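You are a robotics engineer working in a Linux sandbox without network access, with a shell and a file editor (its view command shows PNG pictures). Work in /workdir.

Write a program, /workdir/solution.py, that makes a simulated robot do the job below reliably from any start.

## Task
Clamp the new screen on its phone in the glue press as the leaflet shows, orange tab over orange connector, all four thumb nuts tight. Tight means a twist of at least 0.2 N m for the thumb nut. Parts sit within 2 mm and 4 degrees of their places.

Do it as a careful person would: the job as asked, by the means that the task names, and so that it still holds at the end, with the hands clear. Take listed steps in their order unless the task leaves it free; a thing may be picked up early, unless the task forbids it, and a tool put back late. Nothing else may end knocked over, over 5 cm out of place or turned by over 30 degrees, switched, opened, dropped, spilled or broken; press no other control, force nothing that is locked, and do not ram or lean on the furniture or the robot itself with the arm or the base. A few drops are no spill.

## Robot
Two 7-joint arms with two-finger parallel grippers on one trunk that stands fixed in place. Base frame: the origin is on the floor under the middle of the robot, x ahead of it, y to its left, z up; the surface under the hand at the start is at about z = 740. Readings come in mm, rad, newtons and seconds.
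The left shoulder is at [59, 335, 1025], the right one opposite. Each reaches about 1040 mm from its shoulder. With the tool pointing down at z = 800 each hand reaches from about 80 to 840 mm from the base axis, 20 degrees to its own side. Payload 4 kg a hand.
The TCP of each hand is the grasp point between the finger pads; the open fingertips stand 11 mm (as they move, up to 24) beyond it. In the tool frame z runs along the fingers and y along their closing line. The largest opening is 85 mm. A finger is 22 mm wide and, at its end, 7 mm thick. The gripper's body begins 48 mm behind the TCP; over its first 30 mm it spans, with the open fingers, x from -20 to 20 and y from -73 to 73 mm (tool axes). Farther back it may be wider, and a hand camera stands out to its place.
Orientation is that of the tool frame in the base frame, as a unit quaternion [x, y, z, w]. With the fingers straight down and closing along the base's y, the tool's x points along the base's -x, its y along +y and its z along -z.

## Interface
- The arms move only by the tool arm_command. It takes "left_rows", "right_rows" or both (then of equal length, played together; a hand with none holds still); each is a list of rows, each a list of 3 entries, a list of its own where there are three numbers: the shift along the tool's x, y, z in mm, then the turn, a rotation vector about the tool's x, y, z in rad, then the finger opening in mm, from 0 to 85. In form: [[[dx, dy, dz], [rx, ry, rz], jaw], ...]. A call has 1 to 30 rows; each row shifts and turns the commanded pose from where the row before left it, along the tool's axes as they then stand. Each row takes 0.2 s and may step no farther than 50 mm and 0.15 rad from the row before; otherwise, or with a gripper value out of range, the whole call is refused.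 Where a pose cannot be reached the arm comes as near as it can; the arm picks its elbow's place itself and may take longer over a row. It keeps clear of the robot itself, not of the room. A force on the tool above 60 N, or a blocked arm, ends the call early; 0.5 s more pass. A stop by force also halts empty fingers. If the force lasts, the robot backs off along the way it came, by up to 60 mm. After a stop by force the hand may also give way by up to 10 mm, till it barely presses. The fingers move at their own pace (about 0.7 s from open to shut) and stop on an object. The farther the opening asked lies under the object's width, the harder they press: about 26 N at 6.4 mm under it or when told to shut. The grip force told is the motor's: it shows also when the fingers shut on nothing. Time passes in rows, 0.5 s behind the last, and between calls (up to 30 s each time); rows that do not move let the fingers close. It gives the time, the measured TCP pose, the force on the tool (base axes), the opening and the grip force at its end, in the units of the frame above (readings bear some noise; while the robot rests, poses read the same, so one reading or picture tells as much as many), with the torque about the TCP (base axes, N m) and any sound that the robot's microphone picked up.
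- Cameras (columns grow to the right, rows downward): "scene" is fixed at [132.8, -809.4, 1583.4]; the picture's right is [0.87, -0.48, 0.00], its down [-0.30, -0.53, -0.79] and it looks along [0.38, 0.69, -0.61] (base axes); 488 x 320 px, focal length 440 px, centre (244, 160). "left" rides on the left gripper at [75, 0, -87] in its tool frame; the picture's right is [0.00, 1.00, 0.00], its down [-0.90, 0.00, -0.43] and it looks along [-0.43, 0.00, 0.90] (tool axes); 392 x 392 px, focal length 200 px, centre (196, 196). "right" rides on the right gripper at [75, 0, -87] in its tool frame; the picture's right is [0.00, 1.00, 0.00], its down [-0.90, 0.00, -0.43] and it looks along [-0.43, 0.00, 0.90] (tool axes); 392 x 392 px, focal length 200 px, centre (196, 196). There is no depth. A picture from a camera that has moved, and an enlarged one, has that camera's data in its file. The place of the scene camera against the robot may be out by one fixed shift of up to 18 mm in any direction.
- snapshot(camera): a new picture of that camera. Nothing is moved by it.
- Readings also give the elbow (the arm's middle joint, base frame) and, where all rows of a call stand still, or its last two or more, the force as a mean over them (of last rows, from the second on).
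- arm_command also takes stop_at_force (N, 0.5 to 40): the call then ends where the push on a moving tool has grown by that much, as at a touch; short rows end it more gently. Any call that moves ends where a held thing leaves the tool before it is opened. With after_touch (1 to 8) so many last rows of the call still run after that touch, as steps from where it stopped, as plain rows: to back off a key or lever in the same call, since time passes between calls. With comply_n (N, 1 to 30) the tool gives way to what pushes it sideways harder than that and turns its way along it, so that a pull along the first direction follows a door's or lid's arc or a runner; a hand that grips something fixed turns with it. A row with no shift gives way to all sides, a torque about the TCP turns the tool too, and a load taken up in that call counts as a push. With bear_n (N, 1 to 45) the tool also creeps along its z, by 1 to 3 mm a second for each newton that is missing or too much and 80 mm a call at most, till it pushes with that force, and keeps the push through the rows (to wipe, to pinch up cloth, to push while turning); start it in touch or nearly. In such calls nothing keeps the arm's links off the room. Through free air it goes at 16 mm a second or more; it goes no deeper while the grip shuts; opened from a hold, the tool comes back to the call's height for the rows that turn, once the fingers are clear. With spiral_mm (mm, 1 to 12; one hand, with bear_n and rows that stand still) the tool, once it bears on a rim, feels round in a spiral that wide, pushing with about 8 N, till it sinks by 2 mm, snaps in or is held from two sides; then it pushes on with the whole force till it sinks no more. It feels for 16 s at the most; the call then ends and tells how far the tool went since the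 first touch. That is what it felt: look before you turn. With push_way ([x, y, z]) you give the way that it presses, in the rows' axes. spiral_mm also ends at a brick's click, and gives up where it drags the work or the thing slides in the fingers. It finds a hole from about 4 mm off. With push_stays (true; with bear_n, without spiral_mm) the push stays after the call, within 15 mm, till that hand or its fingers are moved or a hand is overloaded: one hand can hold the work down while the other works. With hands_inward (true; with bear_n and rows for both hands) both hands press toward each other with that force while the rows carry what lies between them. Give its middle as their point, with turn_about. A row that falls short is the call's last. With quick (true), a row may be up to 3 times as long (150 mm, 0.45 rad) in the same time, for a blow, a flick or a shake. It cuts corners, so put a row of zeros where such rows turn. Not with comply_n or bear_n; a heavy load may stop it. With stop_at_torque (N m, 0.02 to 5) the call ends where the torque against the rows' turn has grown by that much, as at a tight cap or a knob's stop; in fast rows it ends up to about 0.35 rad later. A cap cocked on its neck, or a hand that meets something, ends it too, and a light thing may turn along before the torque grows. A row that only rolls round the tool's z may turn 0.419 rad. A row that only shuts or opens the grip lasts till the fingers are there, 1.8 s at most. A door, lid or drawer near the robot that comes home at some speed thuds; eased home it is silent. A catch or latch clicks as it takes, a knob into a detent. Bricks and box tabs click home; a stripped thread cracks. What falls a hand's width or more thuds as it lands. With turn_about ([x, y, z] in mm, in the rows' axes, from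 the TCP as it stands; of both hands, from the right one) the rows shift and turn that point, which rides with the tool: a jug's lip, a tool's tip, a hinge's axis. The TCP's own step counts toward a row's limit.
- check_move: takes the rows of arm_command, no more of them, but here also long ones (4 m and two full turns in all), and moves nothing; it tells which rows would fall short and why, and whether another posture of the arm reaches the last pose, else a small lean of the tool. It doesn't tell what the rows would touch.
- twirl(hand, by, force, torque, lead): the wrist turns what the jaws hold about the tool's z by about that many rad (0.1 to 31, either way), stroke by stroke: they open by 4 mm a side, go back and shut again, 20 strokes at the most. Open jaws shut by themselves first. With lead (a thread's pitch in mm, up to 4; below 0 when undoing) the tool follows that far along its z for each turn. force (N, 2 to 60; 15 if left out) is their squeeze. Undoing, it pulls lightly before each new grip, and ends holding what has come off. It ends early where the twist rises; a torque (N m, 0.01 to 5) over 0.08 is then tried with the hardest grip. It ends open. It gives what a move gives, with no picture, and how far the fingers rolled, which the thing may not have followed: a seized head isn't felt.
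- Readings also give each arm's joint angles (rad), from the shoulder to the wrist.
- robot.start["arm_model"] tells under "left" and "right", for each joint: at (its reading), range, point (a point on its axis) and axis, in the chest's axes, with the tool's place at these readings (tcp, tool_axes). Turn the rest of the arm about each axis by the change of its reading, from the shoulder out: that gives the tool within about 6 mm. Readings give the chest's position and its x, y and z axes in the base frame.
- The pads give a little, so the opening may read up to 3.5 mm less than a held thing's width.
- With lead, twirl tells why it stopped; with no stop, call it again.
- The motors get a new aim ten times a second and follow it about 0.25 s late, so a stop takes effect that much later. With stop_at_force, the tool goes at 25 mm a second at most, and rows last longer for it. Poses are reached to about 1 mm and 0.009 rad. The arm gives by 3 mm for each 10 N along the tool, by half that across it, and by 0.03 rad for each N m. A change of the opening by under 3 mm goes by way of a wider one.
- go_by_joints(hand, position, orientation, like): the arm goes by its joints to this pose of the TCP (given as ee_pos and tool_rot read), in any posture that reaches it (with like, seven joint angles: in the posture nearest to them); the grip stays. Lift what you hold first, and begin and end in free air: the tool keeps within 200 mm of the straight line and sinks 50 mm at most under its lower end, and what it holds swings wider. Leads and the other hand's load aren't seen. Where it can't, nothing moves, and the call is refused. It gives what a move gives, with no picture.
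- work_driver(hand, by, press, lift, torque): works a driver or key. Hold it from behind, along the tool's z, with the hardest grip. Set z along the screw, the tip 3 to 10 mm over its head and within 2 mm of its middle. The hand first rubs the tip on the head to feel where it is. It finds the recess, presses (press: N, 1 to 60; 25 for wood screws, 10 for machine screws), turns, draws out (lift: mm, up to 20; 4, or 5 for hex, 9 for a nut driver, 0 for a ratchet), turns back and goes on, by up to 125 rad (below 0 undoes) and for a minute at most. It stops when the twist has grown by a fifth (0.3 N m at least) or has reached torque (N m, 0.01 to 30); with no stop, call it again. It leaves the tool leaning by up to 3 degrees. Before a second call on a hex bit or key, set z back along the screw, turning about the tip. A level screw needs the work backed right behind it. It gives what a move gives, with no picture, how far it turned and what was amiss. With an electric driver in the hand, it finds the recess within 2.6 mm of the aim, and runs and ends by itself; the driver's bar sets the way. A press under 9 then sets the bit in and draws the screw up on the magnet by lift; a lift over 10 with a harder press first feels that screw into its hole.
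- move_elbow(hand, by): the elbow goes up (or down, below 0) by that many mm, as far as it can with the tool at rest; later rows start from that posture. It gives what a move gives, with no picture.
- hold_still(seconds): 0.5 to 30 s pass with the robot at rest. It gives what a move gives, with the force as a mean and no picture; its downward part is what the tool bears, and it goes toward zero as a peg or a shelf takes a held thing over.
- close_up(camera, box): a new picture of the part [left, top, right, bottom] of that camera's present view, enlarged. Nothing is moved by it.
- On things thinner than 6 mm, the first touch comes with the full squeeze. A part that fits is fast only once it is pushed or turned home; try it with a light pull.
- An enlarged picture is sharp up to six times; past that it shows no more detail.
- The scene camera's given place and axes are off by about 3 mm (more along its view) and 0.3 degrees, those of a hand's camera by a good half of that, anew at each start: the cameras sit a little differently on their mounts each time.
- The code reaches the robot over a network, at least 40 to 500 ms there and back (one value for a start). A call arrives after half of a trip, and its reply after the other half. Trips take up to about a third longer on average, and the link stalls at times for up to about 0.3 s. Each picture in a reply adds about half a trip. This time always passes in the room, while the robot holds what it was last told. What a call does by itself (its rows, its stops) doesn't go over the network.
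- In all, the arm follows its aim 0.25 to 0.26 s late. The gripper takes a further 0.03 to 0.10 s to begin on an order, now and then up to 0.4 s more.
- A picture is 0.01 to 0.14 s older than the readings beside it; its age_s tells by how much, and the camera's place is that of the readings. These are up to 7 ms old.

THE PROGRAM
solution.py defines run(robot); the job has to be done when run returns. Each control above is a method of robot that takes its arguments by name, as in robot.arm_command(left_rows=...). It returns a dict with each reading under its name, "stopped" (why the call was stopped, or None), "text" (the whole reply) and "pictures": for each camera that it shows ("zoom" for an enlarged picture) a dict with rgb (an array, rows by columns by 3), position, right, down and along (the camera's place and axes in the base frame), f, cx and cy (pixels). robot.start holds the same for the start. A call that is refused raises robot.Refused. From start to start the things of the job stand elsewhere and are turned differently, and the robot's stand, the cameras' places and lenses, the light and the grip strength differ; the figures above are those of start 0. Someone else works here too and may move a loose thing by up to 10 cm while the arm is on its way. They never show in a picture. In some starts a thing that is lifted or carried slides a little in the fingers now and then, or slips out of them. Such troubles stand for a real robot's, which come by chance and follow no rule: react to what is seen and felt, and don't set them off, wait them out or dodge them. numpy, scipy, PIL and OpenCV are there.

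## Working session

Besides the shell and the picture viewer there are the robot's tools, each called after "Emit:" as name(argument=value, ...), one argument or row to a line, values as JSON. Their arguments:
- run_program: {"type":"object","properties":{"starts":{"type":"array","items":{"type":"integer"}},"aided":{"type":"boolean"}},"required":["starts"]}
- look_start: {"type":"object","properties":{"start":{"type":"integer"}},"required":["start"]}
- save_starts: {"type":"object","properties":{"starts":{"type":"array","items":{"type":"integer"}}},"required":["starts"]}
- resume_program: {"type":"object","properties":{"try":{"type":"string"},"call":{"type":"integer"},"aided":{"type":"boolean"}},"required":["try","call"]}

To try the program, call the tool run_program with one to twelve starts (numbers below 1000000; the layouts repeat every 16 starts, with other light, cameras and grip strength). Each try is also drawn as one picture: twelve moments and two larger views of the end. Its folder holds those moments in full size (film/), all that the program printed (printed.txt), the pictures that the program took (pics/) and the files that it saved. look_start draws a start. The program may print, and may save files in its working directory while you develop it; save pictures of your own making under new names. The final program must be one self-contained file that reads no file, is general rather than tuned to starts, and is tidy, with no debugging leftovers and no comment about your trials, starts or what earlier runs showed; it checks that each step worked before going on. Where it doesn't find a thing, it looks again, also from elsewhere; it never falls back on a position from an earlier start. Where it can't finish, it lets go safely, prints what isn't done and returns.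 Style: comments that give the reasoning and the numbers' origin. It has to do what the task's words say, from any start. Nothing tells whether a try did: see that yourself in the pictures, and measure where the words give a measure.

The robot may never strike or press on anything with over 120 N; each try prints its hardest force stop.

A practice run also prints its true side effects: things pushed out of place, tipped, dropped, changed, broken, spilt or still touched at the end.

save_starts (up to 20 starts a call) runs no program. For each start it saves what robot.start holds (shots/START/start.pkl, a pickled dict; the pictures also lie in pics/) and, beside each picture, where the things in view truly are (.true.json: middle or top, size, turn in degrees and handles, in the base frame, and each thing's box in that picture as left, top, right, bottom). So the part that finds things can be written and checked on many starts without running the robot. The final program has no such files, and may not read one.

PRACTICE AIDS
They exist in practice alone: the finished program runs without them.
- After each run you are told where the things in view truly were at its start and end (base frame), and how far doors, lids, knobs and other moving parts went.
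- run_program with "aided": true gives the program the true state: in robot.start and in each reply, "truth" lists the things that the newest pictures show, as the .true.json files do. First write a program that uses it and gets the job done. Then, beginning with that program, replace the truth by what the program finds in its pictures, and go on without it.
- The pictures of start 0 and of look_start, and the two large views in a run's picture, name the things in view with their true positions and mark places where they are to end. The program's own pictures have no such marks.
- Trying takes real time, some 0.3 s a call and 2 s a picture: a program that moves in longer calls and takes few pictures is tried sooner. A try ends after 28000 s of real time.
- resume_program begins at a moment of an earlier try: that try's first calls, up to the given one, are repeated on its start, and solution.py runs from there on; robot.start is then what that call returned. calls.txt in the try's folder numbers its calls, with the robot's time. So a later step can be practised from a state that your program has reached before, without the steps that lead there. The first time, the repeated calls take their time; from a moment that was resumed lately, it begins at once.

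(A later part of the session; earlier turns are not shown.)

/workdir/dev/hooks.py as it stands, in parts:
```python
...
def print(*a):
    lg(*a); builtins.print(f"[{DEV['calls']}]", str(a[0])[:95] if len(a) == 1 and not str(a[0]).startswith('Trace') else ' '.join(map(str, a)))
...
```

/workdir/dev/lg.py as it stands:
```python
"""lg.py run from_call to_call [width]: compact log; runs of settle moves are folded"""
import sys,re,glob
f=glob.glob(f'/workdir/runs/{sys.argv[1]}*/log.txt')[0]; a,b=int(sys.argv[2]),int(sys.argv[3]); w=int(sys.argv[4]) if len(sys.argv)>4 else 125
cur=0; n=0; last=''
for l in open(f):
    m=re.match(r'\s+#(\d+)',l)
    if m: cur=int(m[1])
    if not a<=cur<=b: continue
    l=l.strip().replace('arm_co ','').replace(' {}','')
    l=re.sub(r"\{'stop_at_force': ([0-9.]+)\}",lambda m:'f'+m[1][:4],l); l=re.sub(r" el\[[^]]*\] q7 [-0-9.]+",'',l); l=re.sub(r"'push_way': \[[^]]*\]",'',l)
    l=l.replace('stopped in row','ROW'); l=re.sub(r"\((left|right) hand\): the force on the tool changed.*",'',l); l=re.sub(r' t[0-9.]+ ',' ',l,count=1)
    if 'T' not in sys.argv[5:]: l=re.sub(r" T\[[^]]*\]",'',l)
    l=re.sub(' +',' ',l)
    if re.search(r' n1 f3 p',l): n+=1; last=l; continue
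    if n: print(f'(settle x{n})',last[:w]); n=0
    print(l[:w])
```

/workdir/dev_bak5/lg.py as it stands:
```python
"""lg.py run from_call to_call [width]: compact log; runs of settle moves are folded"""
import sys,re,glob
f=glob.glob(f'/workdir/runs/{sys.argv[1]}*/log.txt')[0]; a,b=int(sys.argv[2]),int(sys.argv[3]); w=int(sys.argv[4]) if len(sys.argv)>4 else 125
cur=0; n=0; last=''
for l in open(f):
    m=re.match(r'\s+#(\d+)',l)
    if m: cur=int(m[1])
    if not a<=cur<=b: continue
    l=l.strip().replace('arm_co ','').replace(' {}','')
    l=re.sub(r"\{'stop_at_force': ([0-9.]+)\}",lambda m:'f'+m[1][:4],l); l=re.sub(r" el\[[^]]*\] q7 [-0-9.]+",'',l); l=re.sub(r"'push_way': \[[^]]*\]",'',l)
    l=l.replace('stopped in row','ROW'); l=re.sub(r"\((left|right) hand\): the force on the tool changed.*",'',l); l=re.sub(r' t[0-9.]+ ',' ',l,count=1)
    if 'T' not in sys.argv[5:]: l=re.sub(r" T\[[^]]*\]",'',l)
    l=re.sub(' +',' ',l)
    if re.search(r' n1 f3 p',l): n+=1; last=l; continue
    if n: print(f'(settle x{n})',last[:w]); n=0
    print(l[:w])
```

```bash
cd /workdir && python3 dev/lg.py 019_start65 0 30 260 | grep -v "v\[[0-9]*, [0-9]*, " | head -80; head -30 runs/019_start65/printed.txt
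```

```text
== 0 look the bench over call 0 t 0 real 1 cpu 2
#1 r n11 p[ 349.8 -480.8 999.8] w85.3 g0.1 F[-0.2 -0.4 -0.1]
#2 l n30 p[ 579. 329.4 1043.8] w60.5 g0.2 F[-0.5 0. 0.2]
#3 l n3 p[ 589.4 334.8 1040.2] w60.5 g0.1 F[ 0. -1.3 1.3]
#6 l n7 p[ 590.8 104.7 1041.7] w60.5 g0.0 F[ 0. 0.4 -0.1]
TROUBLE the left arm has fallen short call 6
look the bench over: the left arm has fallen short
#7 l n1 p[ 590.8 104.7 1041.9] w68.6 g0.1 F[-0.4 -0.2 -0.2]
== 0 look the bench over call 7 t 17 real 16 cpu 2
#8 l n4 p[ 634.8 275.2 1038.2] w60.5 g0.1 F[-0.3 -0.2 -0.1]
#9 move_e l n0 {'hand': 'left', 'by': 113.56761963602399} p[ 635. 275.4 1039.1] w60.5 g0.0 F[ 0.4 -0.1 -0.3]
#12 l n7 p[ 635.3 142.4 1037.6] w60.5 g0.1 F[0.5 1.1 0.9]
TROUBLE the left arm has fallen short call 12
look the bench over: the left arm has fallen short
#13 l n1 p[ 635.3 142.4 1037.7] w68.4 g0.1 F[ 0. 0.3 -0.7]
== 0 look the bench over call 13 t 26 real 25 cpu 2
#14 l n3 p[ 574. 260.3 1038.7] w60.5 g0.1 F[-0.4 0.2 0.1]
#15 move_e l n0 {'hand': 'left', 'by': 138.9553288875436} p[ 575.5 260.6 1038.6] w60.5 g0.0 F[-0.3 0.9 0.3]
#16 l n3 p[ 516.9 378.2 1041.5] w60.5 g0.0 F[ 0.4 -0.3 1.1]
#19 l n7 p[ 522.6 79.7 1039.8] w60.5 g0.0 F[ 0. -1.5 0.9]
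#20 move_e l n0 {'hand': 'left', 'by': 71.44095569992632} p[ 523.2 80.1 1039.9] w60.5 g0.2 F[ 0.4 0.2 -0.2]
#23 l n5 p[ 441.4 261.1 1015.3] w60.5 g0.0 F[ 0. 0.5 -0.4]
#24 l n3 p[ 391.8 369.3 1000.1] w60.5 g0.1 F[0. 0.2 1.2]
#25 r n8 p[ 518.6 -212.4 1038.7] w60.6 g0.0 F[-1. 0.2 0.2]
#28 r n10 p[678.6 145.6 896.3] w60.6 g0.1 F[1.6 0. 1.4]
#29 move_e r n0 {'hand': 'right', 'by': 23.489624740879997} p[678.6 146.1 896.6] w60.6 g0.1 F[ 0.1 -0.3 0.8]
[6] look the bench over: the left arm has fallen short
[12] look the bench over: the left arm has fallen short
[155] lay the pad on the screen: DROP near [530. 116.]
[161] lay the pad on the screen: the left arm has fallen short
[167] lay the pad on the screen: the left arm has fallen short
[215] make room round the press: the left arm has fallen short
[217] make room round the press: the left arm has fallen short
[224] make room round the press: the left arm has fallen short
[230] make room round the press: the left arm has fallen short
[247] put the plate on the studs: the left arm has fallen short
[254] put the plate on the studs: the left arm has fallen short
[260] put the plate on the studs: the left arm has fallen short
[277] put the plate on the studs: the left arm has fallen short
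[284] put the plate on the studs: the left arm has fallen short
[290] put the plate on the studs: the left arm has fallen short
[307] put the plate on the studs: the left arm has fallen short
[314] put the plate on the studs: the left arm has fallen short
[320] put the plate on the studs: the left arm has fallen short
[337] put the plate on the studs: the left arm has fallen short
[341] Not done: put the plate on the studs; put the buffers on the studs; set the nuts on the studs
[341] END call 341 t 662 real 825
```

```bash
cd /workdir && cat dev/p4_plan.py
```

```text
# ------------------------------------------------------------------------------------------------
# What is known of the bench
# ------------------------------------------------------------------------------------------------

# Doubts about a pose, along and about the part's own axes.
ANY_POSE = (8, 8, 5, 0.1, 0.1, 0.1)
AT_REST = (8, 8, 0.02, 1e-4, 1e-4, 0.1)
SEEN, WELL_SEEN = 0.55, 0.7  # a part counts as seen where this share of its edges fits


class Bench:
    def __init__(self):
        self.table = 740.0  # roughly; a touch on the press tells it exactly
        self.press = self.board = None
        self.loose, self.placed = [], []
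        self.room = self.bare = None  # maps: distance from tall things, and from all but bare bench

    @property
    def parts(self):
        return [part for part in (self.press, self.board) if part] + self.loose + self.placed

    @property
    def top(self):
        """The height of the highest thing that a hand has to pass over."""
        return max(part.top for part in self.parts)

    def on_press(self, height, stud=(0, 0)):
        return self.press.pose @ level_pose(*stud, height)

    def place(self, part):
        self.loose.remove(part)
        self.placed.append(part)

    def loose_parts(self, kind):
        parts = [part for part in self.loose if part.kind is kind]
        if not parts:
            raise Trouble(f'no {kind.name} is found')
        return parts

    def missing(self):
        """The kinds of which fewer parts are known than the job needs."""
        known = [part.kind for part in self.loose + self.placed]
        return [kind for kind, count in NEEDED.items() if known.count(kind) < count]

    def surface_under(self, kind, points):
        """The heights at which a kind of part is borne at these places."""
        heights = np.full(len(points), self.table)
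        for below in (self.board, self.press, *self.placed):
            if below and not below.kind.round:
                # What is not yet in the phone lies on its rim.
                rise = MOULD_FLOOR if below.kind is MOULD else below.kind.size[2]
                if below is self.board and kind in (PHONE, SCREEN):
                    rise = PEDESTAL_HEIGHT
                heights[below.beside(points)[0] < 0] = below.pose[2, 3] + rise
        return heights

    def resting(self, kind, flat):
        """How a part lies at this place: as low as all under it allows. So the mould may lie
        aslant, with one end on the parts board. The outermost 2 mm are too doubtful to count."""
        x, y = (0, 0) if kind.round else np.array(kind.size[:2]) / 2 - 2
        spots = filled(block((-x, x), (-y, y), (0, 0)), 4)
        heights = self.surface_under(kind, carry(flat, spots)) - flat[2, 3]
        if np.ptp(heights) == 0:
            return raised(flat, heights[0])
        along, across, z = linprog(UP, -(spots + UP), -heights, bounds=(None, None)).x
        return nudged(flat, (0, 0, z, across, -along, 0))

    def locate(self, kind, views, guess, reach, margin=0.08):
        """Fits a part's pose, and returns it with the share of edges that fit. The part is taken
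        to rest on what is known, which is more exact, unless a free pose fits better by the margin."""
        # A round part's turn is free, so the grips tried can be parallel to the press's sides.
        flat = level_pose(*guess[:3, 3], yaw_of(self.press.pose if kind.round else guess))
        rest, rest_share = fit(kind, views, self.resting(kind, flat), AT_REST, reach)
        # The phone's rim confuses the screen's edges too much to tell its height.
        on_phone = kind is SCREEN and self.placed and apart(rest, self.press.pose) < 6
        if rest_share > 1 - margin or on_phone:
            return rest, rest_share
        free, free_share = fit(kind, views, flat if kind.round else guess, ANY_POSE, reach)
        sunk = Part(kind, free).corners()[:, 2].min() < self.table - 3
        better = free_share > rest_share + margin and not sunk
        return (free, free_share) if better else (rest, rest_share)

    def find_press(self, views):
        for _, guess in search(PRESS, views, self.table + BASE_HEIGHT)[:3]:
            pose, share = fit(PRESS, views, guess, AT_REST, 5)
            if share > 0.1:
                # The leaflet shows the orange ends at the right, which is towards -y.
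                self.press = Part(PRESS, pose @ level_pose(yaw=np.pi * (pose[1, 0] > 0)))
                return

    def find_loose(self, views):
        """Looks for each part that isn't known, large ones first: the orange tab would pass for a
        buffer and the plate's knob for a nut, but they lie inside the outlines found before."""
        for score, guess in search(BOARD, views, self.table)[:1]:
            if score > 0.6:
                self.board = Part(BOARD, fit(BOARD, views, guess, AT_REST)[0])
        # Seen aslant, what stands high on the press would pass for a part that lies behind it.
        knobs = [Part(NUT, raised(part.pose, KNOB_TOP - NUT.size[2]))
                 for part in self.placed if part.kind is PLATE]
        for part, view in product(knobs + [part for part in self.placed if part.kind.round], views):
            view.hide(part.corners())
        for kind in dict.fromkeys(self.missing()):
            if kind.round and self.room is None:
                self.draw_maps(views)
            if kind.round and knobs:
                self.find_on_studs(kind, views)
            self.find(kind, views)
        if self.room is None:
            self.draw_maps(views)

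    def find_on_studs(self, kind, views):
        """Looks for buffers or nuts that have been left somewhere along a stud."""
        level = BUFFER_LEVEL if kind is BUFFER else NUT_LEVEL
        for stud in STUDS:
            seat = Part(kind, self.on_press(level, stud))
            if kind in self.missing() and not self.taken(kind, seat.pose):
                fits = [fit(kind, self.best_views(views, seat), self.on_press(height, stud),
                            (0.5, 0.5, 3, 0.01, 0.01, 0), 3)
                        for height in np.arange(level, STUD_HEIGHT + 3, 3)]
                pose, share = max(fits, key=lambda result: result[1])
                if share > SEEN:
                    self.loose.append(Part(kind, pose))
                    for view in views:
                        view.hide(self.loose[-1].corners())

    def find(self, kind, views):
        """Searches the bench, the rests on the parts board and the top of the press, where a part
        may have fallen. What fits in all views counts first; the height of the rest is in doubt."""
        heights = [self.table, self.table + PEDESTAL_HEIGHT][::-1 if kind in (PHONE, SCREEN) else 1]
        doubtful = []
        for height in (*heights, *self.surface_under(kind, self.press.pose[None, :3, 3])):
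            for _, guess in search(kind, views, height) if kind in self.missing() else []:
                if kind in self.missing() and not self.taken(kind, guess):
                    best = self.best_views(views, Part(kind, guess))
                    pose, share = self.locate(kind, best, guess, 6, margin=0.4)
                    # A small part may lie on another loose one, but it doesn't float.
                    if kind.round and pose[2, 3] > self.surface_under(kind, pose[None, :3, 3]) + 15:
                        continue
                    if share > 0.8:
                        self.add(kind, pose)
                    elif share > 0.45:
                        doubtful.append((share, pose))
        for _, pose in sorted(doubtful, key=lambda candidate: -candidate[0]):
            self.add(kind, pose)

    def add(self, kind, pose):
        if kind in self.missing() and not self.taken(kind, pose):
            self.loose.append(Part(kind, pose))

    @staticmethod
    def best_views(views, part):
        """The three views that show most of a part, from nearest."""
        def merit(view):
            shown = view.shows(view.project(part.corners())).mean()
            return shown - apart(view.pose, part.pose) / 1000

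        return sorted(views, key=merit)[-3:]

    def taken(self, kind, pose):
        """Whether what seems a part at this pose is rather a piece of something known."""
        if kind.round and look_up(self.room, pose[:3, 3]) < -10:
            return True
        for other in self.loose + self.placed:
            if other.kind is kind or (other.kind is PLATE and kind is NUT):
                if apart(other.pose, pose) < 0.7 * kind.size[1]:
                    return True
            elif other.kind in (PHONE, SCREEN) and other.beside(pose[:3, 3])[0] < 3:
                if other in self.loose or (kind.round and other is self.placed[-1]):
                    return True
        return False

    def draw_maps(self, views):
        """All that is neither blue bench, dark floor nor a known part is taken to be tall: the
        wall, the leaflet on its stand, the rack, and whatever no view shows."""
        def distance_from(area):
            return cv2.distanceTransform(1 - area.astype(np.uint8), cv2.DIST_L2, 3)

        rgb, points = top_view(views, self.table), map_points(self.table)
        lit = rgb.max(-1) > 0.25
        blue = likeness('blue', rgb) > 0.5
        strange = lit & ~blue | (rgb.max(-1) == 0)
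        for part in self.parts:
            strange &= part.beside(points)[0] > 12
        tall = cv2.morphologyEx(strange.astype(np.uint8), cv2.MORPH_CLOSE, np.ones((5, 5)))
        tall |= small_patches(1 - tall, 8000)  # the blue and black things printed in the leaflet
        tall = cv2.morphologyEx(tall, cv2.MORPH_OPEN, np.ones((33, 33)))  # wider than a nut
        self.room = distance_from(tall) - distance_from(1 - tall)
        self.bare = distance_from(cv2.medianBlur((~(lit & blue)).astype(np.uint8), 5))

    def free_spot(self, kind):
        """A clear place in front of the robot, where both hands reach straight down."""
        spots = np.array(list(product(range(380, 640, 10), range(-200, 210, 10), [self.table])))
        gaps = np.min([part.beside(spots)[0] for part in self.parts] + [look_up(self.bare, spots)], 0)
        gaps = np.minimum(gaps, np.hypot(*kind.size[:2]) / 2 + 45)
        best = np.argmax(gaps - 0.02 * np.linalg.norm(spots - (540, 0, self.table), axis=1))
        return level_pose(*spots[best], yaw_of(self.press.pose))

    def around(self, part, pose):
        """What a hand must keep off when it holds the part at this pose. The stack that the part
        lies on is no such thing: its layers are made to be gripped where they lie."""
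        gaps = {other: other.beside(pose[:3, 3])[0] for other in self.parts if other is not part}
        return [other for other, gap in gaps.items()
                if gap < 100 and not (gap < 0 and other in self.placed)]

    def crowding(self, points, obstacles):
        """The cost of having the hand's points where they are; infinite if they touch a thing."""
        gaps = np.array([part.clearance(points) for part in obstacles]
                        + [4 * (points[:, 2].min() - self.table + 2)])
        if gaps.min() < 1:
            return np.inf
        tall = look_up(self.room, points).min()
        return 0.08 * (np.maximum(6 - gaps, 0) ** 2).sum() + 0.05 * max(25 - tall, 0)


# ------------------------------------------------------------------------------------------------
# Choosing hand and grip. Costs only rank the choices; 1 is about as bad as a lean of 8 degrees.
# ------------------------------------------------------------------------------------------------

FINGER_ROOM = 10.0  # the fingers come and go with 5 mm to spare on each side
WORKING_LEAN, MOST_LEAN = np.radians([20, 30])  # at the press, and to fetch a part from far out
FIRST_SWING = 0.7   # a nut is set on with room to turn it by twice this angle


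@lru_cache(maxsize=None)
def holds(kind, most_lean):
    """The ways to grip a kind of part, as (cost, the tool's pose in the part's frame). The tool
    may lean about the line along which its fingers close, so that the pads stay upright."""
    by_middle = kind.round or kind is PLATE  # a round thing is gripped, from any side
    headings = np.arange(0, 2 * np.pi, np.pi / 12) if by_middle else (0, np.pi)
    leans = np.arange(0 if by_middle else -most_lean, most_lean + 0.01, np.radians(5))
    shifts = (0, -4, 4) if by_middle else (0, -10, 10, -20, 20)
    ways = []
    for heading, lean, shift, lift in product(headings, leans, shifts, (0, 1.2)[:2 - kind.round]):
        # The height sets the fingertips' lower corner at kind.tips.
        height = tip_reach(kind.grip) * np.cos(lean) + FINGER_HALF_WIDTH * abs(np.sin(lean))
        # A leaning pad meets the part nearer to that corner; half of this is made up for.
        slant = (height - 5) * np.tan(lean) / 2
        if by_middle and abs(shift - slant) > 7:
            continue
        hold = tool_pose((shift + slant, 0, kind.tips + lift + height), 0, (0, lean, 0))
        cost = 7 * abs(lean) + abs(shift) * (0.12 if by_middle else 0.03) + lift
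        ways.append((cost, level_pose(yaw=heading) @ hold))
    return ways


def awkwardness(arm, tool, slack=0):
    """The cost of a pose for an arm; infinite where the arm doesn't get there."""
    over_the_middle = -arm.side * tool[1, 3]
    short = arm.stretch(raised(tool, 15)) - (REACH - 3)  # each mm of it tips the tool by 0.2 degrees
    if short > slack or over_the_middle > 220 or not LEAST_ROLL <= arm.roll_at(tool) <= MOST_ROLL:
        return np.inf
    past_bounds = arm.past_bounds(tool)
    if past_bounds > 0:
        return np.inf
    inward = -tool[:2, 2] @ (tool[:2, 3] - arm.shoulder[:2]) / apart(tool, pose_of(arm.shoulder))
    # An inward lean swings the elbow out.
    return (0.002 * over_the_middle + 10 * max(inward, 0) + 0.4 * max(short, 0)
            + 0.04 * max(past_bounds + 25, 0))


def rolled(arm, pose, hold, roll):
    """A round part's pose, turned about the vertical so that the tool that holds it has this roll."""
    turn = rotation((roll - arm.roll_at(pose @ hold)) * UP)
    return pose_of(pose[:3, 3], turn @ pose[:3, :3])


@dataclass
class Plan:
    cost: float
    arm: Arm
    part: Part
    hold: np.ndarray  # the tool's pose in the part's frame
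    goal: np.ndarray  # the part's pose at the end


def best_plan(bench, arms, part, goal, start=None, obstacles=()):
    """The easiest way to bring a part to a goal with one grip, or None."""
    kind, options = part.kind, []
    start = part.pose if start is None else start
    onto_press = goal[2, 3] > bench.table + 1
    swing = FIRST_SWING if kind is NUT and onto_press else 0
    for arm, (cost, hold) in product(arms, holds(kind, WORKING_LEAN if onto_press else MOST_LEAN)):
        pick = start @ hold
        cost += awkwardness(arm, pick, slack=12)
        if cost == np.inf:
            continue
        if kind.round:  # with the camera on the far side, a lean is outward
            ends = [rolled(arm, goal, hold, np.pi + swing)]
            cost += np.inf if arm.stretch(rolled(arm, goal, hold, np.pi - swing) @ hold) > REACH else 0
        else:
            ends = [goal @ level_pose(yaw=yaw) for yaw in np.arange(0, 6, kind.period)]
        for end in ends:
            rolls = arm.roll, arm.roll_at(pick), arm.roll_at(end @ hold)
            # The orange end is best seen from the camera's side, the tool's +x.
            seen_badly = kind in (PHONE, SCREEN) and hold[0, 0] < 0
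            total = cost + awkwardness(arm, end @ hold) + 0.1 * abs(np.diff(rolls)).sum() + seen_badly
            options.append(Plan(total, arm, part, hold, end))

    # Clearance takes long to work out, so only for plans that can still win.
    points = hand_points(kind.grip + FINGER_ROOM, kind.grip)
    at_start, at_goal = [bench.around(part, pose) + list(obstacles) for pose in (start, goal)]
    if kind is SCREEN:  # where it lies on the phone, the fingertips have to stay over the rim
        at_start += [layer for layer in bench.placed if layer.kind is PHONE]
    best = None
    for plan in sorted(options, key=lambda plan: plan.cost):
        if plan.cost >= (best.cost if best else np.inf):
            break
        plan.cost += bench.crowding(carry(start @ plan.hold, points), at_start)
        if plan.cost < (best.cost if best else np.inf):
            plan.cost += bench.crowding(carry(plan.goal @ plan.hold, points), at_goal)
        if plan.cost < (best.cost if best else np.inf):
            best = plan
    return best


def fingertip_at(arm, point, heading):
    """The tool's pose with its shut fingertips at a point, leaning as far as the reach asks."""
    tool = tool_pose(point + tip_reach(0) * UP, heading)
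    for _ in range(2):
        tool = arm.within_reach(tool)
        tips = carry(tool, [(a * FINGER_HALF_WIDTH, b * FINGER_THICKNESS, tip_reach(0))
                            for a, b in QUADRANTS])
        tool = shifted(tool, point - (*tips[:, :2].mean(0), tips[:, 2].min()))
    return tool


def best_pull(bench, arm, part):
    """For a flat part that lies too far out to be gripped: how to draw it nearer with the shut
    fingertips behind one of its sides. Returns the tool's first pose and the way, or None."""
    length, width, _ = part.kind.size
    outline = filled(block((-length / 2, length / 2), (-width / 2, width / 2), (1.5, 1.5)), 4)
    others = [other for other in bench.parts if other is not part]
    spot, home = bench.free_spot(part.kind), pose_of(arm.shoulder)
    choices = []
    for side_middle in np.array([(length, 0, 0), (-length, 0, 0), (0, width, 0), (0, -width, 0)]) / 2:
        behind = carry(part.pose, side_middle)
        out = (behind - part.pose[:3, 3]) * (1, 1, 0) / np.linalg.norm(side_middle)
        headings = yaw_of(part.pose) + np.arange(4) * np.pi / 2
        heading = min(headings, key=lambda h: abs(wrapped(h - arm.bearing(behind) - np.pi)))
        # The fingertips are 11 mm to their side, and come down with 6 mm to spare.
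        first = fingertip_at(arm, behind + 17 * out + 2 * UP, heading)
        for way in range(0, 100, 6):
            moved = shifted(part.pose, -way * out)
            gain = apart(part.pose, home) - apart(moved, home)
            if (gain < 0 or min(other.clearance(carry(moved, outline)) for other in others) < 2 or
                    bench.crowding(carry(shifted(first, -way * out), hand_points(0, 0)), others) > 9):
                break
            if gain > 5:  # best is a place where it can be gripped, else the nearest
                plan = best_plan(bench, [arm], part, spot, start=moved)
                choices.append((plan.cost + way / 100 if plan else 100 - gain / 10, first, -way * out))
    return min(choices, key=lambda choice: choice[0])[1:] if choices else None
```

```bash
cd /workdir && sed -n 1,330p dev/p5_job.py
```

```text
# ------------------------------------------------------------------------------------------------
# The job
# ------------------------------------------------------------------------------------------------

FIRM, LIGHT = 9.0, 3.5  # the opening asked lies this far under a part's width: 26 N and about 10 N
# Torques in N m. The task asks for 0.2; a mean of three readings is good to about 0.03. The fingers
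# slip over a nut's corners at 0.35 to 0.55, depending on their strength.
SNUG, ENOUGH, TIGHT = 0.12, 0.25, 0.29
# Where to try next, along and across the press, when a part doesn't go in.
RETRIES = [(0, 0), (0, 0), *np.multiply(QUADRANTS, 0.35), (0.7, 0), (-0.7, 0), (0, 0.7), (0, -0.7)]
COAXING_REACH = 14.0  # a screen that lies no farther than this from its place is pushed there


class Job:
    def __init__(self, robot):
        self.robot = robot
        self.arms = self.left, self.right = Arm(robot, 'left'), Arm(robot, 'right')
        self.bench = Bench()
        self.active = None  # the arm that is out over the bench
        self.carrying = None  # the plan for the part in its fingers
        self.surveys = 0
        self.left.wall = wall_in([View(self.left.lens, self.left.camera, self.left.width)],
                                 self.bench.table)

    # ---- Getting about -------------------------------------------------------------------------

    def park(self, arm):
        """Up and in, before the arm's own shoulder: clear of the other arm's ground."""
        spot = (390, 370, 1000) if arm is self.left else (350, -480, 1000)
        if apart(arm.pose, pose_of(spot)) > 30:
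            roll = np.clip(arm.roll, 1.0, 5.3)
            self.travel(arm, tool_pose(spot, arm.bearing(spot) + roll))

    def use(self, arm):
        if self.active is not arm:
            self.park(self.right if arm is self.left else self.left)
            self.active = arm

    def travel(self, arm, goal, hang=60.0):
        """Goes to a pose, or straight above it, at a height where all that hangs so far under the
        TCP clears the things on the bench."""
        height = (self.bench.top if self.bench.press else 900) + hang
        if arm.pose[2, 3] < height - 3:
            arm.rise(height - arm.pose[2, 3])
        arm.move(raised(goal, max(height - goal[2, 3], 0)))
        if abs(arm.swivel()) > 0.7:  # an elbow that hangs far out would soon be low over the bench
            arm.raise_elbow()

    # ---- Looking the bench over ----------------------------------------------------------------

    def survey(self):
        """Pictures of the whole bench from 390 mm above it. Each new survey is made from other
        places, so that what was hidden or lay in a glare shows."""
        forward, aside = [(0, 0), (45, -60), (-70, 40)][self.surveys % 3]
        self.surveys += 1
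        stations = [(self.left, 335), (self.left, 40), (self.right, -255)]
        views = []
        for arm, y in stations[::-1] if self.active is self.right else stations:
            self.use(arm)
            arm.jaw = 60.0
            self.travel(arm, tool_pose((590 + forward, y + aside, 1040), 1.5 * np.pi))
            # The upper half of the picture is free of fingers and looks nearly straight down.
            views += [arm.close_up((left, 0, left + 220, 220)) for left in (0, 172)]
        self.left.wall = max(self.left.wall, wall_in(views, self.bench.table))
        return views

    def rivet_views(self, arm):
        """Close-ups of the press from three sides, at three heights."""
        self.use(arm)
        press, views = self.bench.press, []
        stands = [(1.2, 125, -25), (3.1, 110, 0), (5.0, 140, 25)]
        for roll, height, aside in stands[::-1] if arm.roll > np.pi else stands:
            spot = press.pose[:3, 3] + height * UP
            tool = arm.within_reach(tool_pose(spot, arm.bearing(spot) + roll))
            self.travel(arm, nudged(tool, (-45, aside, 0, 0, 0, 0)))
            views.append(arm.look(press.corners(5)))
        return views

    def touch(self, arm, spot, heading):
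        """The height of the surface at a spot, felt with shut fingers that start above it."""
        tool = fingertip_at(arm, spot, heading)
        if arm.feel(raised(tool, 5)):
            arm.rise(4)
        if not arm.touch_down(20):
            raise Trouble('the press is not where it was seen')
        return arm.lowest()

    def touch_press(self, arm):
        """The height of the press's base: a picture alone can't tell it from a shift of the
        camera along its view."""
        spot = self.bench.press.pose[:3, 3]
        heading = arm.bearing(spot) + arm.roll
        arm.jaw = 0.0
        self.travel(arm, fingertip_at(arm, spot, heading))
        return self.touch(arm, spot, heading)

    def calibrate(self):
        """Finds how both cameras sit on their hands, and the press's exact place, from its rivets."""
        press = self.bench.press
        views = self.rivet_views(self.right) + self.rivet_views(self.left)
        height = self.touch_press(self.left)
        self.bench.table = height - BASE_HEIGHT
        guess = raised(press.pose, height - press.pose[2, 3])
        sightings = []
        for view in views:
            seen_at, _ = fit(PRESS, [view], guess, (3, 3, 3, 0.005, 0.005, 0.02), 5)
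            sightings.append(sight(RIVET_EDGES, view, seen_at, 1.0))

        def misses(changes):
            for arm, change in zip(self.arms, changes[3:].reshape(2, 6)):
                arm.camera.mount = nudged(NOMINAL_MOUNT, change)
            press.pose = guess @ level_pose(changes[0], changes[1], 0, changes[2])
            return np.concatenate([sighting.misses(press.pose) for sighting in sightings])

        # The cameras are said to be off by some 2 mm and 0.2 degrees.
        spread = np.r_[5, 5, 0.03, np.tile([1.5, 1.5, 1.5, 0.004, 0.004, 0.004], 2)]
        left_over = misses(robust_solve(misses, spread, 0.25, np.zeros(15)))
        if (abs(left_over) < 0.5).sum() < 0.4 * len(views) * len(RIVET_EDGES.points):
            raise Trouble('the rivets of the press are not seen well')

    def get_bearings(self):
        views = self.survey()
        self.bench.find_press(views)
        if not self.bench.press:
            raise Trouble('the press is not found')
        self.calibrate()
        self.bench.find_loose(views)

    def look_again(self):
        self.bench.loose = []
        self.bench.find_loose(self.survey())

    # ---- Picking up ----------------------------------------------------------------------------

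    def pick(self, plan, goal):
        """Grips the plan's part after two looks at it. Returns the plan as it was carried out, or
        None if the first look shows that this hand can't bring it to the goal."""
        arm, part, bench = plan.arm, plan.part, self.bench
        kind = part.kind
        self.use(arm)
        arm.jaw = kind.grip + FINGER_ROOM
        self.travel(arm, part.pose @ plan.hold)
        views = [arm.look(part.corners(15))]
        part.pose, share = bench.locate(kind, views, part.pose, 8)
        if share < SEEN:
            raise Trouble(f'the {kind.name} is no longer where it was')
        plan = best_plan(bench, [arm], part, goal)
        if plan is None:
            return None
        if np.linalg.norm(change_between(arm.pose, part.pose @ plan.hold)[3:]) > 0.05:
            self.travel(arm, part.pose @ plan.hold)

        if arm.feel(raised(part.pose @ plan.hold, kind.size[2] + 4)):
            raise Trouble(f'something is in the way to the {kind.name}')
        views.append(arm.look(part.corners(6)))
        before = part.pose
        part.pose, share = bench.locate(kind, views, before, 2.5)
        if fit(kind, views[-1:], part.pose, (0.3, 0.3, 0.3, 0.003, 0.003, 0.003), 1.5)[1] < SEEN:
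            raise Trouble(f'the {kind.name} has been moved')
        grip = part.pose @ plan.hold
        if arm.feel(grip, step=3, force=4):
            if arm.pose[2, 3] > grip[2, 3] + 2.5:
                raise Trouble(f'a finger has met something beside the {kind.name}')
            grip = raised(grip, arm.pose[2, 3] - grip[2, 3] + 1)
        arm.settle(grip, [(0, 0, 0)], 0.5 if kind is SCREEN else 0.8)
        if kind is SCREEN:  # fingers that shut at full pace ride up over so thin an edge
            arm.set_jaw(kind.grip + 2)
            arm.set_jaw(kind.grip - LIGHT)
        arm.set_jaw(kind.grip - FIRM)
        self.check_grip(arm, kind)
        plan.hold = inverse(part.pose) @ arm.pose
        self.carrying = plan
        return plan

    @staticmethod
    def check_grip(arm, kind):
        if not arm.grips(kind):
            raise Trouble(f'the {kind.name} is not in the fingers')

    # ---- Putting in place ----------------------------------------------------------------------

    def measure_hold(self, plan):
        """Looks how the part sits in the fingers."""
        arm, kind = plan.arm, plan.part.kind
        self.check_grip(arm, kind)
        view = arm.look(Part(kind, arm.pose @ inverse(plan.hold)).corners(5))
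        guess = view.tool @ inverse(plan.hold)
        # The pads fix it across them; it can slide along them and tip about the closing line.
        spread = ((2, 2, 1.5, 0.02, 0.02, 0.03) if kind.round or kind is PLATE else
                  (3, 0.7, 1.5, 0.005, 0.05, 0.01))
        pose, share = fit(kind, [view], guess, spread, 4)
        if share < SEEN:
            raise Trouble(f'the {kind.name} has slipped in the fingers')
        plan.hold = inverse(pose) @ view.tool

    def height_over_goal(self, plan):
        return (plan.arm.pose @ inverse(plan.hold))[2, 3] - plan.goal[2, 3]

    def line_up(self, plan, height, offset=(0, 0), tolerance=0.5):
        """Brings the held part to a height over its goal."""
        arm, kind = plan.arm, plan.part.kind
        tool = raised(plan.goal @ level_pose(*offset), height) @ plan.hold
        if arm.feel(tool):
            self.check_grip(arm, kind)
        ends = [(0, 0, 0)] if kind.round else [(-50, 0, 0), (50, 0, 0)]
        arm.settle(tool, carry(inverse(plan.hold), ends), tolerance)

    def bring_over(self, plan, entry):
        """Carries the part to just over the height at which it meets its guides. It is measured
        in the fingers after the way there, and again after the way down."""
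        arm, kind = plan.arm, plan.part.kind
        on_studs = kind in (PLATE, BUFFER, NUT) and apart(plan.part.pose, plan.goal) < 2
        if not on_studs:
            self.travel(arm, plan.goal @ plan.hold, hang=plan.hold[2, 3] + 14)
            self.measure_hold(plan)
            if arm.feel(raised(plan.goal, entry + 3) @ plan.hold):
                self.check_grip(arm, kind)
                raise Trouble(f'the {kind.name} has met something on its way down')
        self.measure_hold(plan)

    def lower(self, plan, entry):
        """Lowers the part until it rests at its goal. Where it catches, as on a guide, it is lifted
        just clear and lined up anew."""
        arm, kind = plan.arm, plan.part.kind
        for offset in RETRIES:
            self.line_up(plan, min(entry + 1.2, self.height_over_goal(plan)), offset)
            if not arm.touch_down(3.7):
                # It is in its guides now, where it may rub a little.
                arm.feel(raised(arm.aim, -self.height_over_goal(plan) - 3), step=1.5, force=6)
            self.check_grip(arm, kind)
            # A buffer has about 0.3 mm of play at the step where its stud's thread begins.
            if kind is BUFFER and entry and not self.is_down(plan):
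                arm.bear_down([np.zeros(6)] * 2, spiral_mm=2)
            if self.is_down(plan):
                return
            arm.feel(raised(arm.aim, 2))
            self.measure_hold(plan)
        raise Trouble(f'the {kind.name} does not go into its place')

    def is_down(self, plan):
        """A part that has slid up between the fingers is as low as it gets when they touch."""
        return min(self.height_over_goal(plan), plan.arm.lowest() - plan.goal[2, 3] + 0.8) < 1.5

    def let_go(self, plan):
        arm, kind = plan.arm, plan.part.kind
        plan.part.pose = arm.pose @ inverse(plan.hold)
        arm.set_jaw(kind.grip + FINGER_ROOM - 2)
        self.carrying = None
        arm.rise(kind.size[2] + 8)

    def lies_right(self, plan):
        """Looks at a part that has been let go. The limits are stricter than the task's 2 mm and
        4 degrees, as pictures err by some tenths of a millimetre."""
        part, kind = plan.part, plan.part.kind
        view = plan.arm.look(Part(kind, plan.goal).corners(6))
        pose, share = fit(kind, [view], plan.goal, (2, 2, 0.7, 0.01, 0.01, 0.03), 3)
        if share < WELL_SEEN:
            raise Trouble(f'the {kind.name} is not seen in its place')
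        part.pose = pose
        off = change_between(plan.goal, pose)
        return np.hypot(*off[:2]) < 1.7 and abs(off[2]) < 1.5 and np.linalg.norm(off[3:]) < 0.03

    def nearest_arm(self, pose):
        return min(self.arms, key=lambda arm: apart(pose, pose_of(arm.shoulder)))

    def pull_nearer(self, part):
        arm = self.nearest_arm(part.pose)
        pull = None if part.kind.round or part.kind is PLATE else best_pull(self.bench, arm, part)
        if pull is None:
            raise Trouble(f'the {part.kind.name} cannot be gripped where it lies')
        first, way = pull
        self.use(arm)
        arm.jaw = 0.0
        self.travel(arm, first)
        if arm.feel(first):
            raise Trouble(f'there is no room behind the {part.kind.name}')
        if arm.feel(shifted(first, way * (1 + 6 / np.linalg.norm(way))), step=3):
            raise Trouble(f'the {part.kind.name} does not slide')
        arm.move(shifted(arm.aim, -3 * way / np.linalg.norm(way)))
        part.pose = shifted(part.pose, way)

    def set_aside(self, part):
        """Moves a part towards a clear place from which either hand can take it."""
        spot = self.bench.free_spot(part.kind)
        plan = best_plan(self.bench, self.arms, part, spot)
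        if plan is None:
            return self.pull_nearer(part)
        plan = self.pick(plan, spot)
        if plan:
            self.bring_over(plan, 0)
            self.lower(plan, 0)
            self.let_go(plan)
            self.lies_right(plan)  # here the look only serves to know its new place

    def take(self, kind, goal):
        """Grips the loose part of this kind that is easiest to bring to the goal."""
        for _ in range(6):
            parts = self.bench.loose_parts(kind)
            in_the_way = [part for part in parts if apart(part.pose, goal) < 20]
            parts = in_the_way or parts
            plans = [best_plan(self.bench, self.arms, part, goal) for part in parts]
            if not any(plans):
                self.set_aside(parts[0])
            elif self.pick(min(filter(None, plans), key=lambda plan: plan.cost), goal):
                return self.carrying
        raise Trouble(f'the {kind.name} cannot be brought to its place')

    def put(self, kind, goal, entry):
        """Puts a part at a goal, where it meets its guides at the height entry above it."""
        for _ in range(3):
            plan = self.take(kind, goal)
            self.bring_over(plan, entry)
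            self.lower(plan, entry)
            self.let_go(plan)
            if self.lies_right(plan):
                return self.bench.place(plan.part)
        raise Trouble(f'the {kind.name} does not lie right')

    def put_screen(self):
        """The screen has half a millimetre to spare on each side. If it stays on the phone's rim,
        too little of its edge stands out to grip it again, so it is coaxed in."""
        goal = self.on_layer(PHONE, SCREEN_LEVEL)
        screen = self.bench.loose_parts(SCREEN)[0]
        if screen.astray(goal) > COAXING_REACH:
            goal = self.lay_screen(goal)
        arm = self.nearest_arm(goal)
        self.use(arm)
        for depth in (0.2, 0.5, 0.8, 1.1, 1.1):
            astray = self.look_at_screen(arm, screen, goal)
            if self.seated(arm, goal):
```

```bash
cd /workdir && sed -n 330,623p dev/p5_job.py
```

```text
            if self.seated(arm, goal):
                screen.pose = goal
                return self.bench.place(screen)
            self.coax_screen(arm, goal, astray, depth)
        raise Trouble('the screen does not drop into the phone')

    def lay_screen(self, goal):
        """Lets the screen go over the phone: the fingertips stop on the rim, so it drops the last
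        2 mm. Returns the goal, as set right by a new look at the phone."""
        plan = self.take(SCREEN, goal)
        self.look_at_phone(plan)
        plan.goal = self.on_layer(PHONE, SCREEN_LEVEL)
        self.bring_over(plan, 14)  # there its edges are still seen apart from the phone's
        plan.arm.feel(raised(plan.goal, 4) @ plan.hold)
        plan.arm.touch_down(8)
        self.check_grip(plan.arm, SCREEN)
        self.line_up(plan, self.height_over_goal(plan) + 0.4, tolerance=0.22)
        self.let_go(plan)
        return plan.goal

    def look_at_phone(self, plan):
        """The phone has some play in the mould, and may have shifted since it was last seen."""
        arm, phone = plan.arm, self.layer(PHONE)
        beside = level_pose(-70 * np.sign(plan.hold[0, 0])) @ plan.hold
        self.travel(arm, plan.goal @ beside, hang=plan.hold[2, 3] + 14)
        view = arm.look(phone.corners())
        view.hide(Part(SCREEN, view.tool @ inverse(plan.hold)).corners(3))
        pose, share = fit(PHONE, [view], phone.pose, AT_REST, 3)
        # This look is from farther off than the first, so it counts only if it differs clearly.
        if share > SEEN and phone.astray(pose) > 0.4:
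            phone.pose = pose

    def look_at_screen(self, arm, screen, goal):
        """How far the screen on the phone lies from its place."""
        arm.jaw = SCREEN.grip + FINGER_ROOM - 2
        above = arm.within_reach(tool_pose(goal[:3, 3] + 36 * UP, yaw_of(goal) + np.pi))
        if apart(arm.pose, above) > 30:
            self.travel(arm, above)
        arm.move(above)
        view = arm.look(Part(SCREEN, goal).corners(screen.astray(goal) + 6))
        level = level_pose(*screen.pose[:2, 3], goal[2, 3] + 0.5, yaw_of(screen.pose))
        screen.pose, _ = fit(SCREEN, [view], level, (5, 5, 0.1, 1e-3, 1e-3, 0.06), 8)
        if fit(TAB, [view], screen.pose, (1, 1, 0.1, 1e-3, 1e-3, 0.01), 3)[1] < SEEN:
            raise Trouble('the screen is not seen on the phone')
        return screen.astray(goal)

    def seated(self, arm, goal):
        """Feels at all four corners whether an edge of the screen rides on the phone's rim, which
        is 1.3 mm high. A picture can't tell that."""
        top = raised(goal, SCREEN.size[2])
        arm.set_jaw(0)
        for a, b in QUADRANTS:
            height = self.touch(arm, carry(top, (36 * a, 12 * b, 0)), yaw_of(goal) + np.pi)
            arm.rise(5)
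            if height > top[2, 3] + 0.7:
                return False
        return True

    def coax_screen(self, arm, goal, astray, depth):
        """Pushes the screen's sides in turn to so far inside their places. The shut fingertips
        are held just higher than a seated screen, so they meet only an edge on the rim."""
        arm.set_jaw(0)
        touching = np.add(np.divide(SCREEN.size[:2], 2), (FINGER_HALF_WIDTH, FINGER_THICKNESS))
        # The long sides are pushed near their middles, as the studs stand beside their ends.
        pushes = [((x, 0), (0, y)) for y in (1, -1) for x in (20, -20)]
        for start, outward in pushes + [((0, 0), (x, 0)) for x in (1, -1)]:
            spots = [(*(start + outward * (touching + gap)), SCREEN.size[2] + 0.1)
                     for gap in (astray + 2.5, -depth)]
            outside, inside = [fingertip_at(arm, spot, yaw_of(goal) + np.pi)
                               for spot in carry(goal, spots)]
            if not arm.feel(raised(outside, 7)) and not arm.feel(outside, step=2, force=3):
                arm.settle(outside, [(0, 0, 0)], 0.3)
                arm.feel(inside, step=1.5, force=3)
            arm.rise(7)

    def clear_round_press(self, plate):
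        """Sets aside the small parts that would be hard to get at once the plate is on."""
        for part in [part for part in self.bench.loose if part.kind.round]:
            if plate.beside(part.pose[:3, 3])[0] < 45:
                spot = self.bench.free_spot(part.kind)
                now, later = [best_plan(self.bench, self.arms, part, spot, obstacles=more)
                              for more in ([], [plate])]
                if now and (later is None or later.cost > now.cost + 1):
                    self.set_aside(part)

    # ---- The nuts ------------------------------------------------------------------------------

    def start_nut(self, stud):
        """Sets a nut on a stud and turns it until it has taken the thread. Returns the nut."""
        goal = self.bench.on_press(STUD_HEIGHT, stud)
        plan = self.take(NUT, goal)
        arm = plan.arm
        self.bring_over(plan, 2)
        for offset in RETRIES:
            # The stud's tip centres the nut, so it is lined up while it is still clear of that.
            self.line_up(plan, 3.5, offset)
            arm.touch_down(self.height_over_goal(plan) + 3)
            self.check_grip(arm, NUT)
            turn = arm.turning(goal, min(arm.free_turn(goal), 2.5), 0.1)
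            arm.bear_down([np.zeros(6)] * 2 + turn)
            if self.holds_fast(arm):
                break
            arm.rise(5 - self.height_over_goal(plan))
            self.measure_hold(plan)
        else:
            raise Trouble('a thumb nut does not take the thread')
        arm.set_jaw(NUT.grip + FINGER_ROOM)
        self.carrying = None
        plan.part.pose = raised(goal, min(self.height_over_goal(plan), 0))
        self.bench.place(plan.part)
        return plan.part

    def holds_fast(self, arm):
        """A nut that is on the thread stays down under a light pull."""
        height = arm.pose[2, 3]
        arm.feel(raised(arm.aim, 12), step=1, force=7 + max(arm.force[2], 0))
        self.check_grip(arm, NUT)
        return arm.pose[2, 3] < height + 2.5

    def turning_grip(self, nut):
        """The arm, lean and range of rolls that give the longest strokes about a nut's axis."""
        choices = []
        for arm, lean in product(self.arms, (0, WORKING_LEAN)):
            height = tip_reach(NUT.grip) * np.cos(lean) + FINGER_HALF_WIDTH * np.sin(lean)
            hold = tool_pose((0, 0, height), 0, (0, lean, 0))
            rolls = [roll for roll in np.linspace(LEAST_ROLL + 0.01, MOST_ROLL - 0.01, 53)
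                     if awkwardness(arm, rolled(arm, nut.pose, hold, roll) @ hold) < 1]
            if rolls:
                merit = np.ptp(rolls) + 0.05 * (arm is self.active) - 0.1 * lean
                choices.append((merit, arm, hold, max(rolls), np.ptp(rolls)))
        if not choices:
            raise Trouble('a stud is out of reach')
        return max(choices, key=lambda choice: choice[0])[1:]

    def work_nut(self, nut, stroke, longest, total):
        """Turns a nut in strokes of at most the longest angle, until stroke(arm, sweep) says that
        it is done or the total angle is used up. Tells which."""
        arm, hold, first, sweep = self.turning_grip(nut)
        if sweep > longest:
            first, sweep = first - (sweep - longest) / 2, longest
        self.use(arm)
        arm.jaw = NUT.grip + FINGER_ROOM
        self.travel(arm, rolled(arm, nut.pose, hold, first) @ hold)
        if arm.feel(rolled(arm, nut.pose, hold, first) @ hold):
            raise Trouble('the fingers do not get round a thumb nut')
        lowest = self.bench.on_press(NUT_LEVEL)[2, 3]
        for _ in range(int(total / sweep) + 1):
            if first - arm.roll > 0.1:
                arm.play(arm.turning(nut.pose, arm.roll - first, ROW_ROLL))
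            arm.settle(rolled(arm, nut.pose, hold, first) @ hold, [(0, 0, 0)], 0.5)
            done = stroke(arm, sweep)
            sunk = PITCH * (first - arm.roll) / (2 * np.pi)
            nut.pose = raised(nut.pose, max(-sunk, lowest - nut.pose[2, 3]))
            arm.set_jaw(NUT.grip + FINGER_ROOM)
            if done:
                return True
        return False

    def grip_nut(self, arm, nut, opening):
        arm.set_jaw(opening)
        if not arm.grips(NUT):
            self.bench.placed.remove(nut)
            raise Trouble('a thumb nut is no longer on its stud')

    def run_down(self, nut):
        """Spins a nut down until it is snug, and looks whether it has got to its buffer."""
        def stroke(arm, sweep):
            self.grip_nut(arm, nut, NUT.grip - 6)
            return arm.play(arm.turning(nut.pose, sweep, ROW_ROLL), stop_at_torque=SNUG)

        seat = raised(nut.pose, self.bench.on_press(NUT_LEVEL)[2, 3] - nut.pose[2, 3])
        for _ in range(4):
            # The thread above a buffer is some 7 turns long.
            if not self.work_nut(nut, stroke, 2 * np.pi, total=9 * 2 * np.pi):
                raise Trouble('a thumb nut turns without getting snug')
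            self.active.rise(NUT.size[2] + 6)
            view = self.active.look(nut.corners(8))
            pose, share = fit(NUT, [view], nut.pose, (0.3, 0.3, 4, 1e-3, 1e-3, 0), 3)
            if share > SEEN and pose[2, 3] < seat[2, 3] + 2.5:
                nut.pose = seat
                return
        raise Trouble('a thumb nut does not get down to its buffer')

    def tighten(self, nut):
        """Turns a snug nut on in small steps, reading the torque at rest after each. It grows by
        about 0.04 N m a step."""
        def stroke(arm, sweep):
            self.grip_nut(arm, nut, 0)  # the hardest grip
            readings = []
            for row in arm.turning(nut.pose, sweep, 0.07):
                arm.play([row])
                readings.append(arm.torque[2])
                if len(readings) >= 3:
                    twists.append(np.mean(readings[-3:]))
                    if twists[-1] >= TIGHT and min(readings[-2:]) > ENOUGH:
                        return True
            return False

        twists = [0.0]
        # Weak fingers may slip short of TIGHT; then ENOUGH has to have been read again and again.
        if not self.work_nut(nut, stroke, 1.5, total=4) and sorted(twists)[-6] < ENOUGH:
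            self.run_down(nut)
            raise Trouble('a thumb nut is not tight')

    # ---- The whole -----------------------------------------------------------------------------

    def layer(self, kind):
        return next(part for part in self.bench.placed if part.kind is kind)

    def on_layer(self, kind, level):
        """The place for a layer, aimed at the one below it as that was seen to lie."""
        below, press = self.layer(kind).pose, self.bench.press.pose
        turn = np.pi * (below[:2, 0] @ press[:2, 0] < 0)  # the mould may lie either way round
        return level_pose(*below[:2, 3], press[2, 3] + level, yaw_of(below) + turn)

    def steps(self):
        """The leaflet's steps, as (what is done, how)."""
        on_press = self.bench.on_press
        yield 'look the bench over', self.get_bearings
        yield 'put the mould into the press', lambda: self.put(MOULD, on_press(0), GUIDE_HEIGHT)
        yield 'put the phone into the mould', lambda: self.put(
            PHONE, self.on_layer(MOULD, PHONE_LEVEL), MOULD.size[2] - MOULD_FLOOR)
        yield 'lay the screen on the phone', self.put_screen
        yield 'lay the pad on the screen', lambda: self.put(
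            PAD, self.on_layer(SCREEN, PAD_LEVEL), 0)
        yield 'make room round the press', lambda: self.clear_round_press(
            Part(PLATE, on_press(PLATE_LEVEL)))
        yield 'put the plate on the studs', lambda: self.put(
            PLATE, on_press(PLATE_LEVEL), STUD_HEIGHT - PLATE_LEVEL)
        # The studs farthest from the right arm come first, while there is a choice of parts.
        studs = sorted(STUDS, key=lambda stud: (-stud[1], stud[0]))
        for stud in studs:
            yield 'put the buffers on the studs', lambda stud=stud: self.put(
                BUFFER, on_press(BUFFER_LEVEL, stud), STUD_HEIGHT - BUFFER_LEVEL)
        for stud in studs:
            yield 'set the nuts on the studs', lambda stud=stud: self.nut_on(stud)
        # Crosswise and in rounds, so that the plate presses evenly. The last round makes sure
        # that no nut has been eased by the tightening of the others.
        for name, action in (('run the nuts down', self.run_down), ('tighten the nuts', self.tighten),
                             ('check the nuts', self.tighten)):
            for stud in STUDS:
                yield name, lambda action=action, stud=stud: action(self.nut_on(stud))

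    def nut_on(self, stud):
        """The nut on a stud; if there is none, one is set on first."""
        for part in self.bench.placed:
            if part.kind is NUT and apart(part.pose, self.bench.on_press(0, stud)) < 5:
                return part
        return self.start_nut(stud)

    def free_hand(self):
        """Sets down on the bench what the hand still holds, and opens it."""
        arm, plan, self.carrying = self.active, self.carrying, None
        if plan and arm.width > arm.jaw + 3:
            spot = self.bench.free_spot(plan.part.kind)
            tool = rolled(arm, spot, plan.hold, np.pi) @ plan.hold
            self.travel(arm, tool)
            arm.feel(raised(tool, -5), step=3, force=4)
        if arm:
            arm.set_jaw(arm.width + FINGER_ROOM - 2)

    def attempt(self, name, step):
        """Does a step, looking the bench over anew after each mishap. Tells whether it is done."""
        for failures in range(10):
            try:
                if failures:
                    self.free_hand()
                    if self.bench.room is not None and (self.bench.loose or self.bench.missing()):
                        self.look_again()
                step()
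                return True
            except (Trouble, self.robot.Refused) as trouble:
                print(f'{name}: {trouble}')
        return False

    def withdraw(self):
        self.free_hand()
        for arm in self.arms:
            self.park(arm)


def run(robot):
    job = Job(robot)
    steps = list(job.steps())
    while steps and job.attempt(*steps[0]):
        steps.pop(0)
    try:
        job.withdraw()
    except (Trouble, robot.Refused) as trouble:
        print(f'The hands may not be clear: {trouble}')
    if steps:
        print('Not done: ' + '; '.join(dict.fromkeys(name for name, _ in steps)))
    else:
        print('The screen is clamped on its phone, with all four thumb nuts tight.')
```

```bash
cd /workdir && cat dev/lg.py; sed -n 1,60p dev/build.py; python3 - <<'E'
import pickle
d=pickle.load(open('runs/019_start65/log.pkl','rb'))
print(type(d), d.keys() if isinstance(d,dict) else len(d))
E
head -20 runs/019_start65/calls.txt | cut -c1-250
```

```text
"""lg.py run from_call to_call [width]: compact log; runs of settle moves are folded"""
import sys,re,glob
f=glob.glob(f'/workdir/runs/{sys.argv[1]}*/log.txt')[0]; a,b=int(sys.argv[2]),int(sys.argv[3]); w=int(sys.argv[4]) if len(sys.argv)>4 else 125
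cur=0; n=0; last=''
for l in open(f):
    m=re.match(r'\s+#(\d+)',l)
    if m: cur=int(m[1])
    if not a<=cur<=b: continue
    l=l.strip().replace('arm_co ','').replace(' {}','')
    l=re.sub(r"\{'stop_at_force': ([0-9.]+)\}",lambda m:'f'+m[1][:4],l); l=re.sub(r" el\[[^]]*\] q7 [-0-9.]+",'',l); l=re.sub(r"'push_way': \[[^]]*\]",'',l)
    l=l.replace('stopped in row','ROW'); l=re.sub(r"\((left|right) hand\): the force on the tool changed.*",'',l); l=re.sub(r' t[0-9.]+ ',' ',l,count=1)
    if 'T' not in sys.argv[5:]: l=re.sub(r" T\[[^]]*\]",'',l)
    l=re.sub(' +',' ',l)
    if re.search(r' n1 f3 p',l): n+=1; last=l; continue
    if n: print(f'(settle x{n})',last[:w]); n=0
    print(l[:w])
"""build.py final | dev [v=1] [until=N] [resume=runs/xxx:step] [extra=file]"""
import sys,pickle,base64,zlib,glob
o=dict(a.split('=') for a in sys.argv[2:])
src=''.join(open(f'/workdir/dev/{p}.py').read() for p in('p1_model','p2_vision','p3_arm','p4_plan','p5_job'))
if sys.argv[1]=='dev':
    src+=f"\nVERBOSE={o.get('v',0)}\nUNTIL={o.get('until',999)}\nRESUME=None\n"
    if 'resume' in o:
        run,step=o['resume'].split(':'); run=glob.glob(f'/workdir/runs/{run}*')[0]
        st=pickle.load(open(run+'/log.pkl','rb'))['states'][int(step)]
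        src+=f"import pickle,base64,zlib\nRESUME=({step},pickle.loads(zlib.decompress(base64.b64decode({base64.b64encode(zlib.compress(pickle.dumps(st)))!r}))))\n"
        print('resume',run,'call',st['calls'])
    if 'extra' in o: src+=open(o['extra']).read()
    src+=open('/workdir/dev/hooks.py').read()
open('/workdir/solution.py','w').write(src)
compile(src,'solution.py','exec')
print(len(src.splitlines()),'lines')
<class 'dict'> dict_keys(['log', 'views', 'states', 'cams'])
1 3.3 s arm_command
2 10.1 s arm_command
3 11.6 s arm_command
4 11.9 s close_up
5 12.4 s close_up
6 15.8 s arm_command
7 16.9 s arm_command
8 18.6 s arm_command
9 21.5 s move_elbow
10 21.7 s close_up
11 22.2 s close_up
12 25.1 s arm_command
13 26.4 s arm_command
14 27.8 s arm_command
15 30.8 s move_elbow
16 32.2 s arm_command
17 32.5 s close_up
18 32.9 s close_up
19 35.5 s arm_command
20 36.7 s move_elbow
```

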